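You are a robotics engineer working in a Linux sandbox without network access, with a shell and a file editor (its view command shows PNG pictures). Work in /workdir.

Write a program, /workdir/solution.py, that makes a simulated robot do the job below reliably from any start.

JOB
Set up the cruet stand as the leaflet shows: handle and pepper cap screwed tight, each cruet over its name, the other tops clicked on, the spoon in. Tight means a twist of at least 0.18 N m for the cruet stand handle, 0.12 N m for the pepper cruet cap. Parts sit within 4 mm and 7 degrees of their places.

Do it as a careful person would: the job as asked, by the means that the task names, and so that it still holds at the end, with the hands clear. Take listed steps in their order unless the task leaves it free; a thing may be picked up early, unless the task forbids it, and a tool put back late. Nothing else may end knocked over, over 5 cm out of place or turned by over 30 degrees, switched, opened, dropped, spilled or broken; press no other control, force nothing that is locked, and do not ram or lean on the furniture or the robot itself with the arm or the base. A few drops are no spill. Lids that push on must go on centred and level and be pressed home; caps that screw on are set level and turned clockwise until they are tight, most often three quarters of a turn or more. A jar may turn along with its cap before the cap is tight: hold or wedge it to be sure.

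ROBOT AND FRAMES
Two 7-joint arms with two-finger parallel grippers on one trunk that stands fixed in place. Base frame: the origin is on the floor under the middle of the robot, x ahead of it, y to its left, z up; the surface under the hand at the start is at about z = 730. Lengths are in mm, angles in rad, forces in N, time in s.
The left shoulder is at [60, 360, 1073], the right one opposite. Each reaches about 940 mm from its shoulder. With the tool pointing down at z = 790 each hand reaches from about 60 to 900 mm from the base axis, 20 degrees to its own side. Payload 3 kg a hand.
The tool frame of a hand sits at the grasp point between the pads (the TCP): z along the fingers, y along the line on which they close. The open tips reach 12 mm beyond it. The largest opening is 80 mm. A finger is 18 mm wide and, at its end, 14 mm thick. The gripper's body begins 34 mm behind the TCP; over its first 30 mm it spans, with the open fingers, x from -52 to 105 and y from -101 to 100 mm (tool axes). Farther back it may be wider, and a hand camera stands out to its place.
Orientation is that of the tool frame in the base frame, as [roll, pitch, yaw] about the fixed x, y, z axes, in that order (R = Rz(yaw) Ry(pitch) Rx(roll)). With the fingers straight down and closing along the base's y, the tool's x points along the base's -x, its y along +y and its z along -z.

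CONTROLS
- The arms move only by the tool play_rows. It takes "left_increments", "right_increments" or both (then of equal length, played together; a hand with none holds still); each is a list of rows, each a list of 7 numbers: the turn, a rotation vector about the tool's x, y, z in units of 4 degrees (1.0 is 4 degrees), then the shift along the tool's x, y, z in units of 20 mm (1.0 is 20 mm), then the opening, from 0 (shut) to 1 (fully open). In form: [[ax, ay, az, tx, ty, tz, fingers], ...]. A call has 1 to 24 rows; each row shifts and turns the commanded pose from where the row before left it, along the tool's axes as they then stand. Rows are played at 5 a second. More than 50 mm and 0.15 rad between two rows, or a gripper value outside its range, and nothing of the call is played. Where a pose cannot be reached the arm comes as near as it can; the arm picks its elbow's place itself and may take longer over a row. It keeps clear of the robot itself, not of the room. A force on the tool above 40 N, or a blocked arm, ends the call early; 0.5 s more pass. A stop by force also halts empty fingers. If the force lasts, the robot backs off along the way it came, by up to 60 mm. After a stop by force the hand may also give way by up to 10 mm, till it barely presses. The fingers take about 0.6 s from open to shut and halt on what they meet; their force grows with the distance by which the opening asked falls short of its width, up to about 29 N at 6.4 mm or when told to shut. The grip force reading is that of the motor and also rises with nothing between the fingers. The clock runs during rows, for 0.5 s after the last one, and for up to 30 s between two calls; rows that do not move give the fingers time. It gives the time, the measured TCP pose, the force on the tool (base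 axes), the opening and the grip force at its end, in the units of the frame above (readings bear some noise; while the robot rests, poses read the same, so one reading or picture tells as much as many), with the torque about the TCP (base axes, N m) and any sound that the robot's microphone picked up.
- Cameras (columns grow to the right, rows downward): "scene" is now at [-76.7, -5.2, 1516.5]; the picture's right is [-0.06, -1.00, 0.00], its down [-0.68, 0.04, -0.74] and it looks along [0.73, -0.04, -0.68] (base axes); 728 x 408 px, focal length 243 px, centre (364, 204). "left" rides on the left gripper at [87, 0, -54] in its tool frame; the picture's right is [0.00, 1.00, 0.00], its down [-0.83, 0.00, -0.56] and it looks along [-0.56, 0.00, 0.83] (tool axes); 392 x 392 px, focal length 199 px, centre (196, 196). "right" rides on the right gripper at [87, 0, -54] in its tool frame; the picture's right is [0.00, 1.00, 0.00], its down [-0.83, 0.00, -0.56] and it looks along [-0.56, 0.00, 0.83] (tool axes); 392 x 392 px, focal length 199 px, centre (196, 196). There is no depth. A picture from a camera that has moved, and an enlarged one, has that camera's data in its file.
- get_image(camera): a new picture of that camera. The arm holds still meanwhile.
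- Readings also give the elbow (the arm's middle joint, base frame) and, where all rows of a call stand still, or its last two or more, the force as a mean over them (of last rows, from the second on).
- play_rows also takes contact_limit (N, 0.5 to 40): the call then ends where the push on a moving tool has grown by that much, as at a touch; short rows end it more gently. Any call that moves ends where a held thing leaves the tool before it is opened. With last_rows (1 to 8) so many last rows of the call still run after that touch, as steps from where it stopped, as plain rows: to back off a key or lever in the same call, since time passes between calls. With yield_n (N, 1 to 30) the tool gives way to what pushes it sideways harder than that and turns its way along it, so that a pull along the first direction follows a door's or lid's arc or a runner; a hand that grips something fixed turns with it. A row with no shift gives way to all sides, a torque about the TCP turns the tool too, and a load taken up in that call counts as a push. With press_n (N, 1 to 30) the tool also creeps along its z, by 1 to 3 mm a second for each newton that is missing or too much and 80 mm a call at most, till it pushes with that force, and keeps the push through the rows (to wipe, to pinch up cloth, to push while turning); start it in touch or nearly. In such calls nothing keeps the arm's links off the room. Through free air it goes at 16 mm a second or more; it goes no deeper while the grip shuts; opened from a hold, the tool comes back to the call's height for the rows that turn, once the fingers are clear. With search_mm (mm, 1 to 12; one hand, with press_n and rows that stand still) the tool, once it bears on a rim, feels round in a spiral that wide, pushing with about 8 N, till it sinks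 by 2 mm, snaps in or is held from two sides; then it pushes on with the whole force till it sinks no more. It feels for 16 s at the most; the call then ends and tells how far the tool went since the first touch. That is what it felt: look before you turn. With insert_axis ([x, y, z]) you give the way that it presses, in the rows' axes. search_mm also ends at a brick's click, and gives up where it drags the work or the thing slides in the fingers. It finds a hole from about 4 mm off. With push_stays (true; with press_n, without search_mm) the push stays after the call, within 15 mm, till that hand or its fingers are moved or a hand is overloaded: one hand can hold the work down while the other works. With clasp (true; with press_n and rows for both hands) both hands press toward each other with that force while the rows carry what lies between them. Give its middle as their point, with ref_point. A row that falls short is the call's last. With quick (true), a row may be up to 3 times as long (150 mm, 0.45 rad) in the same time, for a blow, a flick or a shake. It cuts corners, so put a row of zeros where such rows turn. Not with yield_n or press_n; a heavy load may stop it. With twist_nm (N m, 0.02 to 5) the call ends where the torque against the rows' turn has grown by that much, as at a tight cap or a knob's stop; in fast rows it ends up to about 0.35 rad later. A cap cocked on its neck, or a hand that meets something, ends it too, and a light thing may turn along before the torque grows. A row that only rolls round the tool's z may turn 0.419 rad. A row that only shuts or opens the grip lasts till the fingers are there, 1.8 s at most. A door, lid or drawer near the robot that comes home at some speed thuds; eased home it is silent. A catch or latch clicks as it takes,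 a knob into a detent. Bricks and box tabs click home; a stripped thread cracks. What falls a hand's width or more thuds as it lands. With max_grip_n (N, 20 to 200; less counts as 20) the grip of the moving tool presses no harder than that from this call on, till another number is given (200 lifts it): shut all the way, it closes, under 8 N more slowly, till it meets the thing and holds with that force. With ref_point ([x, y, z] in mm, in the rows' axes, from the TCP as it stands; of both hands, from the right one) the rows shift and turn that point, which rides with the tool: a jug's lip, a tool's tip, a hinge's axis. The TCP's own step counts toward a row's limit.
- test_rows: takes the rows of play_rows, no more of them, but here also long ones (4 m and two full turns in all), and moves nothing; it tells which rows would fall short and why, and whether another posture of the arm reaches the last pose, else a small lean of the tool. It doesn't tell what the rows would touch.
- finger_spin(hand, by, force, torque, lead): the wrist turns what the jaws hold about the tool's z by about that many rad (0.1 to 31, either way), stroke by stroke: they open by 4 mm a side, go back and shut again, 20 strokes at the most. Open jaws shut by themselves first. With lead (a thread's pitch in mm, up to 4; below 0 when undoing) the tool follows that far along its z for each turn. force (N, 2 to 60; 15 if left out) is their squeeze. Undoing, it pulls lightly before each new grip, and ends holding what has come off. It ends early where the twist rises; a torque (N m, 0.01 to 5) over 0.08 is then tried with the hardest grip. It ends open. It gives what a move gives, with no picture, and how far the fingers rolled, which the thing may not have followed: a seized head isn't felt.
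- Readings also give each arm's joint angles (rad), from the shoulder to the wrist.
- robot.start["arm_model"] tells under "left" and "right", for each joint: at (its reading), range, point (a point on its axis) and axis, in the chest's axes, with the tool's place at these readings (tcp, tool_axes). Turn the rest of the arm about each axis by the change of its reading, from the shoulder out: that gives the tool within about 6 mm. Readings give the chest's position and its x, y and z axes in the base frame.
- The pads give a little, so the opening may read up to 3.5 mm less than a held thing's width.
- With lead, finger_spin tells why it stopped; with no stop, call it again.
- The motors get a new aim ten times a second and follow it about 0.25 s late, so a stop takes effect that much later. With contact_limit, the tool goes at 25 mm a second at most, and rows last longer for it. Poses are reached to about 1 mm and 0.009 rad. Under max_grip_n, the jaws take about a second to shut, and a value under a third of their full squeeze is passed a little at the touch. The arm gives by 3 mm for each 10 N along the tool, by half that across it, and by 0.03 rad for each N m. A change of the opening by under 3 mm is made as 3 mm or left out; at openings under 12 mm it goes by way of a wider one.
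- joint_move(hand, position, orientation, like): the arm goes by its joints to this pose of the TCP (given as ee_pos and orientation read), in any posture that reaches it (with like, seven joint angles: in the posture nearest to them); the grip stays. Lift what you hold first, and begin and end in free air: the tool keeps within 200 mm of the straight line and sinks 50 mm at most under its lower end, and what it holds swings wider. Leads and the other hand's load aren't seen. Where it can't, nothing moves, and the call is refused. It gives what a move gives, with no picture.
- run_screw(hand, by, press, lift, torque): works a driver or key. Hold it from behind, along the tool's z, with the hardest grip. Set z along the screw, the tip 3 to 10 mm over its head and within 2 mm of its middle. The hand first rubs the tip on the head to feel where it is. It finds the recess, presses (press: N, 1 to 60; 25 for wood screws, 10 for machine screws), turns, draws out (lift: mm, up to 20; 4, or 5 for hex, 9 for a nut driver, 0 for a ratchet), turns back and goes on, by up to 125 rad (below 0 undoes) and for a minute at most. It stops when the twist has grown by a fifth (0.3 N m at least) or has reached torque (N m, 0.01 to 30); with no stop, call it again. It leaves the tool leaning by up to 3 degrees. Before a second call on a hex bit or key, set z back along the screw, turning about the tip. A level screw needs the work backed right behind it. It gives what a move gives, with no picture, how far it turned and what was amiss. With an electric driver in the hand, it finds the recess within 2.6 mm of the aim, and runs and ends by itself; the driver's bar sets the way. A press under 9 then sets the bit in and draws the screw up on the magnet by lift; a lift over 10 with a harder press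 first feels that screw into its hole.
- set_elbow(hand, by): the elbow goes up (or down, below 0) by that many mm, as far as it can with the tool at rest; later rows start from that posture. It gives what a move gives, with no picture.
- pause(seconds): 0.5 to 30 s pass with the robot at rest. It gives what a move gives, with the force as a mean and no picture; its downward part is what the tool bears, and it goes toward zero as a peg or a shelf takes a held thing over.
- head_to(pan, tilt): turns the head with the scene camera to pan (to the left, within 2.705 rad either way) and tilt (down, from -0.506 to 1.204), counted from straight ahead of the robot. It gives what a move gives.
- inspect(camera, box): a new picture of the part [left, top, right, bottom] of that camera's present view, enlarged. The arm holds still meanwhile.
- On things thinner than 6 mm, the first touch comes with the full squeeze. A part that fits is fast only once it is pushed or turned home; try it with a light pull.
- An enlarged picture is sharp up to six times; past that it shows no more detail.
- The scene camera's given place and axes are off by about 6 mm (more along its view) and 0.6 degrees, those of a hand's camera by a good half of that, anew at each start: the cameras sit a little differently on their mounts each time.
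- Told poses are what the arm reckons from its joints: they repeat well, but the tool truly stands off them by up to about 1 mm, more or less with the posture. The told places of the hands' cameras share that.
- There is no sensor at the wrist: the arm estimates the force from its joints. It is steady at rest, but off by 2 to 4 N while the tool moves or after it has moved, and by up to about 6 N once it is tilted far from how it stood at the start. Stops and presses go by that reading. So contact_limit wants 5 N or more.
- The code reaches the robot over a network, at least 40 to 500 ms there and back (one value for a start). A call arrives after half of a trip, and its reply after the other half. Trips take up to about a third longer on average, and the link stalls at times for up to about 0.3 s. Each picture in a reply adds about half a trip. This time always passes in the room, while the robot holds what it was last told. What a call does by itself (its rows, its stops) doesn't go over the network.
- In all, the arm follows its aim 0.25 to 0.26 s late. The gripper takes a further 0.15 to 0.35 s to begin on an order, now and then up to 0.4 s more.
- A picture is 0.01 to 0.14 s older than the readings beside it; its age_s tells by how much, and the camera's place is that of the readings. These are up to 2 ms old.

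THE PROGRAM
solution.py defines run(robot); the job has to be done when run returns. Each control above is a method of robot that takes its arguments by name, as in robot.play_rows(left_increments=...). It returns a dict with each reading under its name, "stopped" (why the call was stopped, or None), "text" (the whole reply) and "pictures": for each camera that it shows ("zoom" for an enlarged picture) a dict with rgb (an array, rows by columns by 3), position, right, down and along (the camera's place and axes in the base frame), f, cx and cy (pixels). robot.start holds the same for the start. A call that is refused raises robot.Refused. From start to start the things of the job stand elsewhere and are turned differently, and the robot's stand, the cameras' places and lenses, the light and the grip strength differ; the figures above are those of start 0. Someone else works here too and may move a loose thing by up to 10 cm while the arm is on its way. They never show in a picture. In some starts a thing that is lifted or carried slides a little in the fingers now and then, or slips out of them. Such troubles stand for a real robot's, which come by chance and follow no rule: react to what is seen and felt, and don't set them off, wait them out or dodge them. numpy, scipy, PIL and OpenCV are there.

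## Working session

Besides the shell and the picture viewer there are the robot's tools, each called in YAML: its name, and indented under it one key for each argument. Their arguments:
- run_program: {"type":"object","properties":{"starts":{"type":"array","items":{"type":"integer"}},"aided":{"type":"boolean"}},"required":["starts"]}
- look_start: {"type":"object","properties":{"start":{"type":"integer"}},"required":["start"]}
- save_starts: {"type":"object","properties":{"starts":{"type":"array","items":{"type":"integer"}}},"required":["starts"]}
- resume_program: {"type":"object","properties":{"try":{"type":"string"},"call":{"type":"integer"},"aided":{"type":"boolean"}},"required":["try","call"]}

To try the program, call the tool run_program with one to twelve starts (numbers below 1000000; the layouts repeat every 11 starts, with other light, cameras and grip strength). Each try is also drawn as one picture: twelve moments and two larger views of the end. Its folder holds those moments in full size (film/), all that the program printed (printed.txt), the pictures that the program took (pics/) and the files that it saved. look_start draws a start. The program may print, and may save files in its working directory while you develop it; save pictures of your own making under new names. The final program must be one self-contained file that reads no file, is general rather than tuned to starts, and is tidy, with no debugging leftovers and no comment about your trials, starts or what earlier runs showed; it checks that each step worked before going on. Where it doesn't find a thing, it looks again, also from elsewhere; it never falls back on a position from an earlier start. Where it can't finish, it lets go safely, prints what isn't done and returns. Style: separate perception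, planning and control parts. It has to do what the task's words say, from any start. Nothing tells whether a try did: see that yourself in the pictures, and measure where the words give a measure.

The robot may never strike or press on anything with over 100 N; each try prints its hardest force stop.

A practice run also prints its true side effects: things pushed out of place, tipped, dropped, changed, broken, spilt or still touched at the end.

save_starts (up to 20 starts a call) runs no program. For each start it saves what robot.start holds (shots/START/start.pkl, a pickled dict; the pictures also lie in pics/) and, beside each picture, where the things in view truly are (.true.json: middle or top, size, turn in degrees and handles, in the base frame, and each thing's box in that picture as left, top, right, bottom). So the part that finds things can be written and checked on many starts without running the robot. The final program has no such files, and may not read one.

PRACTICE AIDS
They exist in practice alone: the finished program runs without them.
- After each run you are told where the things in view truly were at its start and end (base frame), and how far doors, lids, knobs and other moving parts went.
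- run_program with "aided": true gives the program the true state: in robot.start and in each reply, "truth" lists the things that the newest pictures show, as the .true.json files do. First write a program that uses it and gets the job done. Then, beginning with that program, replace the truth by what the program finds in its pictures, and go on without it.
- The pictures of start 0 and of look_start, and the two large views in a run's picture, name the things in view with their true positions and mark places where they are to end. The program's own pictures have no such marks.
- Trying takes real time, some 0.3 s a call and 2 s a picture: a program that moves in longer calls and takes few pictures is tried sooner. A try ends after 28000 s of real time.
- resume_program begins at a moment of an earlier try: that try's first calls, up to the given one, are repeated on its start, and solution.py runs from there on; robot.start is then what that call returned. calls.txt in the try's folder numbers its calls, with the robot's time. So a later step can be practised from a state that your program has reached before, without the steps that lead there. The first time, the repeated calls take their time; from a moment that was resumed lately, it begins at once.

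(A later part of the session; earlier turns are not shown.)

View /workdir/runs/033_start0/film.png

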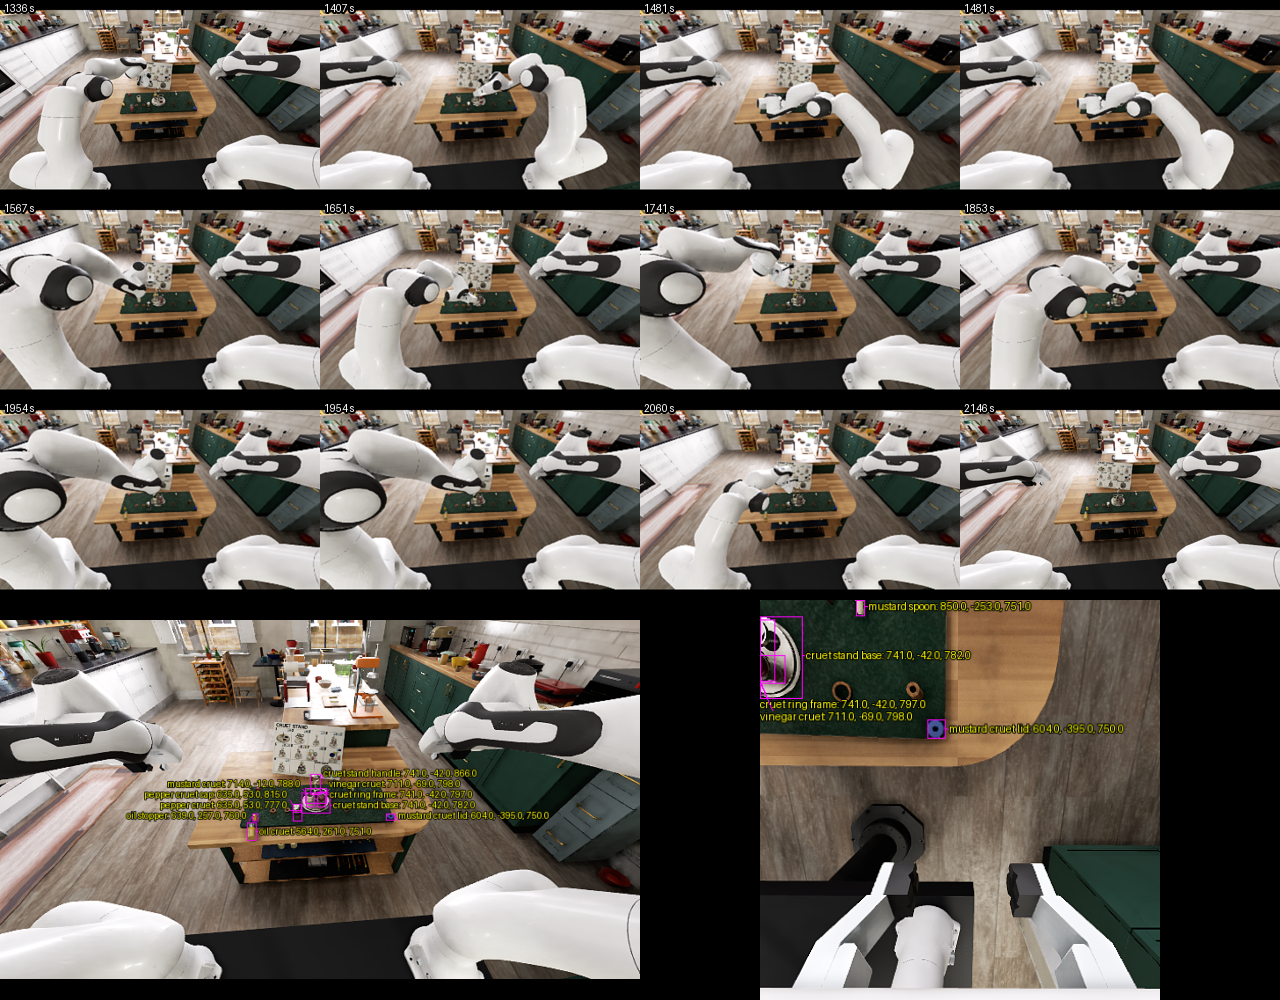

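```bash
cd /workdir && wc -l src/* dev/*.py && cat src/a_*.py src/b_*.py
```

```text
   351 src/a_geometry.py
   140 src/b_parts.py
   519 src/c_perception.py
   435 src/d_planning.py
   199 src/e_control.py
   344 src/f_handling.py
   203 src/g_job.py
    60 dev/base0.py
     9 dev/build.py
     8 dev/ed.py
    30 dev/exp0.py
    52 dev/kin0.py
    66 dev/kin_old.py
    45 dev/lib.py
    46 dev/meas.py
    23 dev/ov.py
    91 dev/tail.py
  2621 total
"""Sets up a cruet stand with two arms and their hand cameras.

The program has five parts: geometry and the shapes of the things, perception
(outlines of those shapes fitted to pictures), planning (grasps, put-down spots
and ways that keep clear of everything), control (the robot's calls) and the job
itself.  Lengths are in mm, angles in degrees unless a name says otherwise, and
poses are 4 x 4 matrices in the base frame.
"""
from collections import Counter, namedtuple
from contextlib import suppress
from copy import copy
from functools import partial
from itertools import compress, islice, product

import cv2
import numpy as np
from scipy.spatial.transform import Rotation

# =============================================================================
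# Geometry
# =============================================================================

X, Y, UP = np.eye(3)


def unit(v):
    v = np.asarray(v, float)
    return v / (np.linalg.norm(v, axis=-1, keepdims=True) + 1e-12)


def dot(a, b):
    return (a * b).sum(-1)


def pose_of(rotation=np.eye(3), position=(0, 0, 0)):
    rotation, position = np.asarray(rotation), np.asarray(position)
    pose = np.zeros(np.broadcast_shapes(rotation.shape[:-2], position.shape[:-1]) + (4, 4))
    pose[..., :3, :3], pose[..., :3, 3], pose[..., 3, 3] = rotation, position, 1
    return pose


def shift(*vector):
    return pose_of(position=np.hstack(vector))


def turn(axis, angle, about=(0, 0, 0)):
    """The turn by an angle (or several) round an axis through a point."""
    vector = np.multiply.outer(np.radians(angle), axis)
    rotation = Rotation.from_rotvec(vector).as_matrix()
    return pose_of(rotation, about - rotation @ np.asarray(about, float))


def inverse(pose):
    rotation = np.swapaxes(pose[..., :3, :3], -1, -2)
    return pose_of(rotation, -(rotation @ pose[..., :3, 3:])[..., 0])


def carry(pose, points):
    return np.asarray(points) @ np.swapaxes(pose[..., :3, :3], -1, -2) + (
        pose[:3, 3] if pose.ndim == 2 else pose[..., None, :3, 3])


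def aligning(a, b):
    """The shortest turn that takes direction a to direction b."""
    axis = np.cross(a, b)
    return turn(unit(axis) if np.linalg.norm(axis) > 1e-6 else X, angle_between(a, b))


def angle_between(a, b):
    return np.degrees(np.arccos(np.clip(dot(unit(a), unit(b)), -1, 1)))


def heading(vector):
    return np.degrees(np.arctan2(vector[..., 1], vector[..., 0]))


def wrap(angle, period=360.0):
    return (angle + period / 2) % period - period / 2


def step_between(a, b):
    """The shift (base axes) and the rotation vector (a's axes, rad) from pose a to pose b."""
    return b[:3, 3] - a[:3, 3], Rotation.from_matrix(a[:3, :3].T @ b[:3, :3]).as_rotvec()


def subdivide(poses, length, angle):
    """Poses along a chain of straight pieces, at most that far apart, without the first."""
    chain = []
    for a, b in zip(poses, poses[1:]):
        move, spin = step_between(a, b)
        count = int(np.ceil(max(np.linalg.norm(move) / length,
                                np.degrees(np.linalg.norm(spin)) / angle, 1e-6)))
        parts = np.arange(1, count + 1)[:, None] / count
        chain.extend(pose_of(a[:3, :3] @ Rotation.from_rotvec(parts * spin).as_matrix(),
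                             a[:3, 3] + parts * move))
    return np.array(chain)


def raised(pose, height):
    return shift(0, 0, height) @ pose


def drawn_back(tool, length):
    return tool @ shift(0, 0, -length)


def pointing(azimuth, lean, roll=0):
    """A tool whose fingers lean from straight down toward an azimuth.

    With roll 0 the camera is on the low, near side; with roll 180 on the high, far side.
    """
    return turn(UP, azimuth) @ turn(Y, 180 - np.asarray(lean)) @ turn(UP, roll)


def placed(pose, position):
    return pose_of(pose[..., :3, :3], position)


# =============================================================================
# Shapes
# =============================================================================

YELLOW, RED, BLACK, CREAM, BLUE, STEEL, WOOD, BAIZE, CLEAR = range(9)

# Where two faces meet: point, direction, both normals, the way across, both colours, length.
Seams = namedtuple("Seams", "point tangent normal_a normal_b across colour_a colour_b length")
# What a camera sees of the seams: `inside` is the colour on the side that `outward` leaves.
Outline = namedtuple("Outline", "point outward inside length")


def joined(records):
    return type(records[0])(*map(np.concatenate, zip(*records)))


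def selected(record, which):
    return type(record)(*(field[which] for field in record))


class Turned:
    """A round solid, from its profile: (radius, height, colour of the next stretch) points."""

    CELL, RIM = 0.25, 4.0

    def __init__(self, profile, place=np.eye(4)):
        self.place = place
        self.corners = np.array([p[:2] for p in profile], float)
        self.colours = []
        for p in profile[:-1]:
            self.colours.append(p[2] if len(p) > 2 else self.colours[-1])
        self.opaque = any(colour != CLEAR for colour in self.colours)
        self.low = np.array([0, self.corners[:, 1].min() - self.RIM])
        self.high = self.corners.max(0) + self.RIM
        cells = np.stack(np.meshgrid(*(np.arange(a, b + 1, self.CELL)
                                       for a, b in zip(self.low, self.high)), indexing="ij"), -1)
        nearest, inside = np.inf, False
        for a, b in zip(self.corners, np.roll(self.corners, -1, 0)):
            if a[0] or b[0]:
                along = np.clip((cells - a) @ (b - a) / (dot(b - a, b - a) + 1e-9), 0, 1)
                nearest = np.minimum(nearest, np.linalg.norm(
                    cells - a - along[..., None] * (b - a), axis=-1))
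            if a[1] != b[1]:
                crossing = a[0] + (cells[..., 1] - a[1]) * (b[0] - a[0]) / (b[1] - a[1])
                inside = inside ^ (((a[1] > cells[..., 1]) != (b[1] > cells[..., 1]))
                                   & (cells[..., 0] < crossing))
        self.table = np.where(inside, -nearest, nearest).astype(np.float32)

    def distance(self, points):
        flat = np.stack([np.hypot(points[..., 0], points[..., 1]), points[..., 2]], -1)
        near = np.clip(flat, self.low, self.high)
        cell = ((near - self.low) / self.CELL + 0.5).astype(int)
        value, beyond = self.table[cell[..., 0], cell[..., 1]], np.linalg.norm(flat - near, axis=-1)
        return np.where(beyond > 0, np.hypot(value, beyond), value)

    @staticmethod
    def spun(flat, angles):
        return np.stack([flat[0] * np.cos(angles), flat[0] * np.sin(angles),
                         np.full_like(angles, flat[1])], -1)

    def stations(self, spacing):
        """Points along the profile, with the number of their stretch and their length."""
        for i, (a, b) in enumerate(zip(self.corners, self.corners[1:])):
            count = int(np.ceil(np.linalg.norm(b - a) / spacing))
            for k in range(count):
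                yield a + (b - a) * (k + 0.5) / count, i, np.linalg.norm(b - a) / count

    def surface(self, spacing):
        rings = [*self.corners, *(flat for flat, _, length in self.stations(spacing)
                                  if length > spacing / 2)]
        return np.concatenate([
            self.spun(flat, np.linspace(0, 2 * np.pi, 1 + int(6.3 * flat[0] / spacing), False))
            for flat in rings])

    def seams(self):
        runs = unit(np.diff(self.corners, axis=0))
        normals = runs[:, ::-1] * [1, -1]
        closed = np.allclose(self.corners[0], self.corners[-1])
        found = []

        def add(flat, angles, a, b, spread, length):
            same = np.ones(len(angles))
            along, around = self.spun(runs[a] + runs[b], angles), self.spun(X, angles + np.pi / 2)
            tangent, across = (unit(along), around) if spread else (around, along)
            found.append(Seams(
                self.spun(flat, angles), tangent, self.spun(normals[a], angles - spread),
                self.spun(normals[b], angles + spread), across,
                same.astype(int) * self.colours[a], same.astype(int) * self.colours[b],
                same * length))

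        for i in range(0 if closed else 1, len(runs)):
            radius = self.corners[i, 0]
            angles = np.linspace(0, 2 * np.pi, int(np.clip(3 * radius, 8, 90)), False)
            add(self.corners[i], angles, i - 1, i, 0, 2 * np.pi * radius / len(angles))
        angles = np.linspace(0, 2 * np.pi, 48, False)
        for flat, i, length in self.stations(2.5):
            if abs(runs[i, 1]) > 0.05:
                add(flat, angles, i, i, np.pi / 48, length)
        return joined(found)


class Block:
    """A box between two corners; without a colour it takes up room but is not seen."""

    def __init__(self, low, high, colour=None, place=np.eye(4)):
        self.place = place @ shift(np.add(low, high) / 2)
        self.half, self.colour = np.abs(np.subtract(high, low)) / 2, colour
        self.opaque = colour is not None

    def distance(self, points):
        out = np.abs(points) - self.half
        return np.linalg.norm(np.maximum(out, 0), axis=-1) + np.minimum(out.max(-1), 0)

    def surface(self, spacing):
        spacing = max(spacing, self.half.max() / 20)
        grid = np.stack(np.meshgrid(*(np.linspace(-h, h, 2 + int(2 * h / spacing))
                                      for h in self.half)), -1).reshape(-1, 3)
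        return grid[self.distance(grid) > -1e-6]

    def seams(self):
        found = []
        for along in range(3):
            tangent, a, b = np.roll(np.eye(3), -along, 0)
            count = int(np.clip(self.half[along], 1, 60))
            stations = (np.arange(count)[:, None] + 0.5) / count * 2 - 1
            for side_a, side_b in ((a, b), (a, -b), (-a, b), (-a, -b)):
                same = np.ones((count, 1))
                found.append(Seams(
                    (stations * tangent + side_a + side_b) * self.half, same * tangent,
                    same * side_a, same * side_b, same * (side_b - side_a),
                    *[np.full(count, self.colour if self.opaque else CLEAR)] * 2,
                    np.full(count, 2 * self.half[along] / count * self.opaque)))
        return joined(found)


class Shape:
    """A rigid thing made of solids; z is its axis and its foot is at z = 0.

    Its vagueness is how much thinner or thicker it may look: polished steel fades at its sides.
    """

    def __init__(self, *solids, is_round=False, vagueness=0.1):
        self.solids, self.is_round, self.vagueness = solids, is_round, vagueness
        self.frames = [inverse(solid.place) for solid in solids]
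        self.points = np.concatenate([carry(s.place, s.surface(3.5)) for s in solids])
        self.centre = (self.points.min(0) + self.points.max(0)) / 2 * (UP if is_round else 1)
        self.radius = np.linalg.norm(self.points - self.centre, axis=1).max()
        self.corners = np.array(list(product(*zip(self.points.min(0), self.points.max(0)))))
        seams = []
        for solid in solids:
            own, rotation = solid.seams(), solid.place[:3, :3].T
            seams.append(Seams(carry(solid.place, own.point),
                               *(vector @ rotation for vector in own[1:5]), *own[5:]))
        self.seams = joined(seams)
        self.known_outlines = {}

    def distance(self, points, opaque_only=False):
        return np.min([solid.distance(carry(frame, points))
                       for solid, frame in zip(self.solids, self.frames)
                       if solid.opaque or not opaque_only], 0)

    def blocks(self, origins, rays, limit=np.inf, margin=-0.3):
        """Which of the rays come within a margin of the opaque part of the shape."""
        offset = self.centre - origins
        along = dot(offset, rays)
        chord = (self.radius + margin) ** 2 - dot(offset, offset) + along ** 2
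        half = np.sqrt(np.maximum(chord, 0))
        reach, end = np.maximum(along - half, 1.5), np.minimum(along + half, limit)
        origins, hit = origins + 0 * rays, np.zeros(len(rays), bool)
        live = np.flatnonzero((chord > 0) & (reach < end))
        while len(live):
            gap = self.distance(origins[live] + reach[live, None] * rays[live], True) - margin
            hit[live[gap < 0]] = True
            reach[live] += np.maximum(gap, 1.5)
            live = live[~hit[live] & (reach[live] < end[live])]
        return hit

    def outline(self, eye, up):
        """The silhouettes and colour borders seen from a point, all in the shape's own frame.

        Steel that mirrors what lies below it has no colour of its own.
        """
        s, ray, sides = self.seams, unit(eye - self.seams.point), []
        for normal, colour in ((s.normal_a, s.colour_a), (s.normal_b, s.colour_b)):
            facing = dot(ray, normal)
            dark = (colour == STEEL) & (2 * facing * (normal @ up) - ray @ up < -0.45)
            sides += [facing > 0, np.where(dark, CLEAR, colour)]
        front_a, colour_a, front_b, colour_b = sides
        rim = front_a != front_b
        first = np.where(rim, front_a, colour_a < colour_b)
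        border = front_a & front_b & (colour_a != colour_b)
        crease = front_a & front_b & (dot(s.normal_a, s.normal_b) < 0.75) & (s.colour_a < STEEL)
        keep = (rim | border | crease) & (s.length > 0)
        inside = np.where(rim | border, np.where(first, colour_a, colour_b), CLEAR)[keep]
        s, rim, first, ray = selected(s, keep), rim[keep], first[keep], ray[keep]
        normal = np.cross(s.tangent, ray)
        away = np.where(rim, dot(normal, s.normal_a + s.normal_b),
                        dot(normal, s.across) * np.where(first, 1, -1))
        lines = Outline(s.point, unit(normal) * np.sign(away)[:, None], inside,
                        s.length * np.linalg.norm(normal, axis=1))
        hidden = self.blocks(lines.point, ray)
        hidden |= rim & self.blocks(lines.point + 0.8 * lines.outward, -ray)
        return selected(lines, ~hidden)

    def rough_outline(self, direction, up, count=56):
        """Evenly spread points of the coloured outline from afar; kept for the next time."""
        spin = turn(UP, heading(direction) * self.is_round)[:3, :3]
        key = tuple(np.round(direction @ spin * 5)), tuple(np.round(up @ spin * 2))
        if key not in self.known_outlines:
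            lines = self.outline(self.centre + 2000 * unit(key[0]), unit(key[1]))
            total = np.cumsum(lines.length * np.where(lines.inside == CLEAR, 0.001, 1))
            marks = (np.arange(count) + 0.5) / count * total[-1]
            self.known_outlines[key] = selected(lines, np.searchsorted(total, marks))
        point, outward, colour, _ = self.known_outlines[key]
        return point @ spin.T, outward @ spin.T, colour


Body = namedtuple("Body", "shape pose")


def assembled(pose, bodies):
    """One body out of several, with its own frame at a pose."""
    solids = []
    for body in bodies:
        for solid in map(copy, body.shape.solids):
            solid.place = inverse(pose) @ body.pose @ solid.place
            solids.append(solid)
    return Body(Shape(*solids), pose)


def lowered(shape, pose, floor):
    """The pose moved straight down, or up, till the shape touches a floor."""
    return raised(pose, floor - carry(pose, shape.points)[:, 2].min())


# =============================================================================
# The things of the job, and the gripper
# =============================================================================

PITCH = 28.28           # each name lies this far from the post, along and across the base
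PLATE = 14.0            # height of the base's plate
BOARD_THICKNESS = 12.0
TABLE_HEIGHT = 730.0    # roughly; the pictures tell it exactly
CRUETS = ("oil cruet", "vinegar cruet", "pepper cruet", "mustard cruet")
TOPS = ("oil stopper", "vinegar stopper", "mustard lid")
ORDER = ("frame", "handle", *CRUETS, *TOPS, "spoon")
NAMES = {"oil cruet": (YELLOW, 1, 1), "pepper cruet": (BLACK, 1, -1),
         "mustard cruet": (CREAM, -1, 1), "vinegar cruet": (RED, -1, -1)}


def spot(radius, colour, x, y, z):
    return Turned([(radius + 0.5, 0, STEEL), (radius, 0, colour), (0, 0)], shift(x, y, z))


def cruet(colour, level, *glass):
    filling = Turned([(0, 3, colour), (level, 3), (level, 40, CLEAR), (19.1, 40, colour),
                      (19.1, 50, CLEAR), (level, 50, colour), (0, 50)])
    return filling, Turned([(0, 0, CLEAR), (17.5, 0), (19, 1.5), (19, 52), *glass])


def stopper(colour, *head):
    return Turned([(0, 0, colour), (4.5, 0), (6.15, 1.7), (6.15, 12), (10, 12), (10, 14.5),
                   (5, 15.5), *head])


def cap(z=0.0):
    holes = [(0, 0)] + [(5.5 * np.cos(a), 5.5 * np.sin(a)) for a in np.arange(6) * np.pi / 3]
    return (Turned([(0, 12, STEEL), (14, 12), (14, 0), (17, 0), (17, 14), (15.5, 19.5),
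                    (12, 23.5), (8, 26), (0, 26)], shift(0, 0, z)),
            *(spot(1.2, BLACK, x, y, z + 26) for x, y in holes))


def holder(inner, outer, height, x, y):
    return Turned([(inner, 0, WOOD), (outer, 0), (outer, height), (inner, height), (inner, 0)],
                  shift(x, y, BOARD_THICKNESS))


BOTTLE_NECK = (10.5, 68), (10.5, 84), (7.7, 84), (6.5, 82.5), (6.5, 68), (0, 68)
PEPPER = cruet(BLACK, 18.6, (13.5, 58), (13.5, 70), (0, 70))
RING = [(19.7, 0, STEEL), (23.5, 0), (23.5, 7.2), (20.7, 7.2), (19.7, 6.2), (19.7, 0)]
BOW = [(19.4 + 3.8 * np.cos(a), 3.8 * np.sin(a), STEEL) for a in np.linspace(0, 2 * np.pi, 13)]

BASE = Shape(
    Turned([(0, 0, STEEL), (74, 0), (74, 6), (69, PLATE), (12, PLATE), (7.5, 22), (7.5, 38),
            (9, 45), (0, 45)]),
    Block((-5.5, -5.5, 45), (5.5, 5.5, 65), STEEL),
    Turned([(0, 65, STEEL), (3, 65), (3, 80), (0, 80)]),
    *(spot(17.85, colour, i * PITCH, j * PITCH, PLATE + 0.3) for colour, i, j in NAMES.values()))
TABLE = Shape(Block((-600, -900, -40), (600, 900, 0)))
BOARD = Shape(Block((-150, -370, 0), (150, 370, BOARD_THICKNESS), BAIZE))
HOLDERS = Shape(holder(6.5, 14, 12, -60, 150), holder(6.5, 14, 12, -60, 220),
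                holder(14.5, 20, 8, -60, -150), holder(6, 13, 44, -60, -310),
                holder(0, 2.5, 14, 100, -145))
LEAFLET = Shape(*(Block((0, -210, 0), (thickness, 210, length), colour,
                        turn(UP, side) @ shift(-96.5, 0, 0) @ turn(Y, 20))
                  for side in (0, 180) for thickness, length, colour in ((1, 282, CREAM), (20, 255, None))))

# anchor: a point deep in the part's colour.  bands: (from, to, radius) where it may be gripped.
# host and seat: what it goes on, and where.  depth: how far it goes in.
# tilts: how it usually rests.  spins: the sides from which it can be gripped.
# length: for a grip from end to end.  grain: how coarse the search for it may be.
Part = namedtuple("Part", "shape colour anchor tilts bands host seat depth spins length grain",
                  defaults=[(), None, None, 0, range(0, 360, 15), 0, 1])


def on_name(name, shape, anchor, *bands):
    colour, i, j = NAMES[name]
    return Part(Shape(*shape, is_round=True, vagueness=0.3), colour, anchor, (0, 90), bands, "base",
                shift(i * PITCH, j * PITCH, PLATE), 40)


PARTS = {
    "board": Part(BOARD, BAIZE, (0, 0, 0), (0,), grain=7),
    "leaflet": Part(LEAFLET, CREAM, (-96.5, 0, 0), (0,), grain=6),
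    "base": Part(BASE, YELLOW, (PITCH + 10, PITCH, PLATE), (0,)),
    "frame": Part(
        Shape(*(Block((5.8, -10.3, 0), (10.3, 10.3, 21), STEEL, turn(UP, 90 * k)) for k in range(4)),
              *(Turned(RING, shift(i * PITCH, j * PITCH, 0)) for _, i, j in NAMES.values()),
              vagueness=0.4),
        STEEL, (0, 8, 20), (0,), [(12, 21, 10.3)], "base", shift(0, 0, 45), 35, (0, 90, 180, 270)),
    "handle": Part(
        Shape(Turned([(0, 0, STEEL), (9, 0), (9, 22), (6.2, 28), (4.9, 36), (4.9, 55), (7.5, 66),
                      (3, 75), (0, 75)]),
              Turned(BOW, shift(0, 0, 92) @ turn(X, 90)), vagueness=0.5),
        STEEL, (0, 0, 12), (92,), [(1, 22, 9), (34, 56, 4.9)], "base",
        shift(0, 0, 68) @ turn(UP, 125), 12, (90, 270)),
    "oil cruet": on_name("oil cruet", cruet(YELLOW, 16.5, *BOTTLE_NECK), (0, 0, 40),
                         (2, 52, 19.1), (68, 84, 10.5)),
    "vinegar cruet": on_name("vinegar cruet", cruet(RED, 16.5, *BOTTLE_NECK), (0, 0, 40),
                             (2, 52, 19.1), (68, 84, 10.5)),
    "pepper cruet": on_name("pepper cruet", PEPPER, (0, 0, 40), (2, 52, 19.1), (58, 70, 13.5)),
    "mustard cruet": on_name(
        "mustard cruet", [Turned([(0, 0, CREAM), (17.5, 0), (19, 1.5), (19, 64), (15.5, 64),
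                                  (14.5, 63, CLEAR), (14.5, 5), (0, 5)])], (17, 0, 60), (2, 64, 19)),
    "oil stopper": Part(
        Shape(stopper(YELLOW, (8.7, 18.5), (11.5, 24.5), (11.5, 31), (6, 37), (0, 37)),
              is_round=True),
        YELLOW, (0, 0, 27), (82, 0), [(24.5, 31, 11.5), (1.7, 9, 6.15)], "oil cruet",
        shift(0, 0, 72), 12, length=37),
    "vinegar stopper": Part(
        Shape(stopper(RED, (10.5, 19), (10.5, 29), (2, 43), (0, 43)), is_round=True),
        RED, (0, 0, 24), (91, 0), [(19, 29, 10.5), (1.7, 9, 6.15)], "vinegar cruet",
        shift(0, 0, 72), 12, length=43),
    "pepper cap": Part(Shape(*cap(), vagueness=0.7), STEEL, (10, 0, 23), (0, 90), [(0, 14, 17)],
                       "pepper cruet", shift(0, 0, 66), 4),
    "mustard lid": Part(
        Shape(Turned([(5.2, 0, BLUE), (13, 0), (14, 1), (14, 5), (19, 5), (19, 14), (17, 16),
                      (7, 16), (5.2, 14.2), (5.2, 0)]), is_round=True),
        BLUE, (12, 0, 10), (0, 90, 180), [(5, 14, 19)], "mustard cruet", shift(0, 0, 59), 5),
    "spoon": Part(
        Shape(Turned([(0, 0, STEEL), (1.5, 0), (4.2, 5), (4.2, 10), (1.7, 18), (1.7, 34),
                      (4.8, 37), (4.8, 42.5, CREAM), (8.5, 42.5), (8.5, 44.5), (6.4, 47),
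                      (6.8, 64), (3, 68), (0, 68)]), is_round=True),
        CREAM, (0, 0, 55), (95,), [(47, 64, 6.7), (17, 33, 2.2), (4, 11, 4.2)], "mustard lid",
        shift(0, 0, -26.5), 42.5),
}
LOOSELY_CAPPED, CAPPED = (
    PARTS["pepper cruet"]._replace(shape=Shape(*PEPPER, *cap(z), is_round=True, vagueness=0.4),
                                   bands=[(2, 52, 19.1), (z, z + 14, 17)]) for z in (65, 60))

# In the tool frame; the finger is the one on the +y side, with its pad at y = 0.
FINGER = Shape(Block((-9, 0, -6), (9, 14, 12), BLACK), Block((-10, 0.5, -14), (10, 20, -6), BLACK),
               Block((-10.5, 1, -34), (10.5, 27, -14), BLACK))
PALM = Shape(Block((-21, -101, -70), (21, 101, -34), CREAM), Block((-32, -101, -107), (32, 101, -70)),
             Block((-52, -17, -77), (0, 17, -43)), Block((70, -20, -80), (105, 20, -45)),
             Block((0, -10, -100), (80, 10, -70)), Block((-44, -90, -165), (44, 90, -107)))


def gripper_bodies(tool, opening):
    return [Body(PALM, tool), *(Body(FINGER, tool @ turn(UP, side) @ shift(0, opening / 2, 0))
                                for side in (0, 180))]
```

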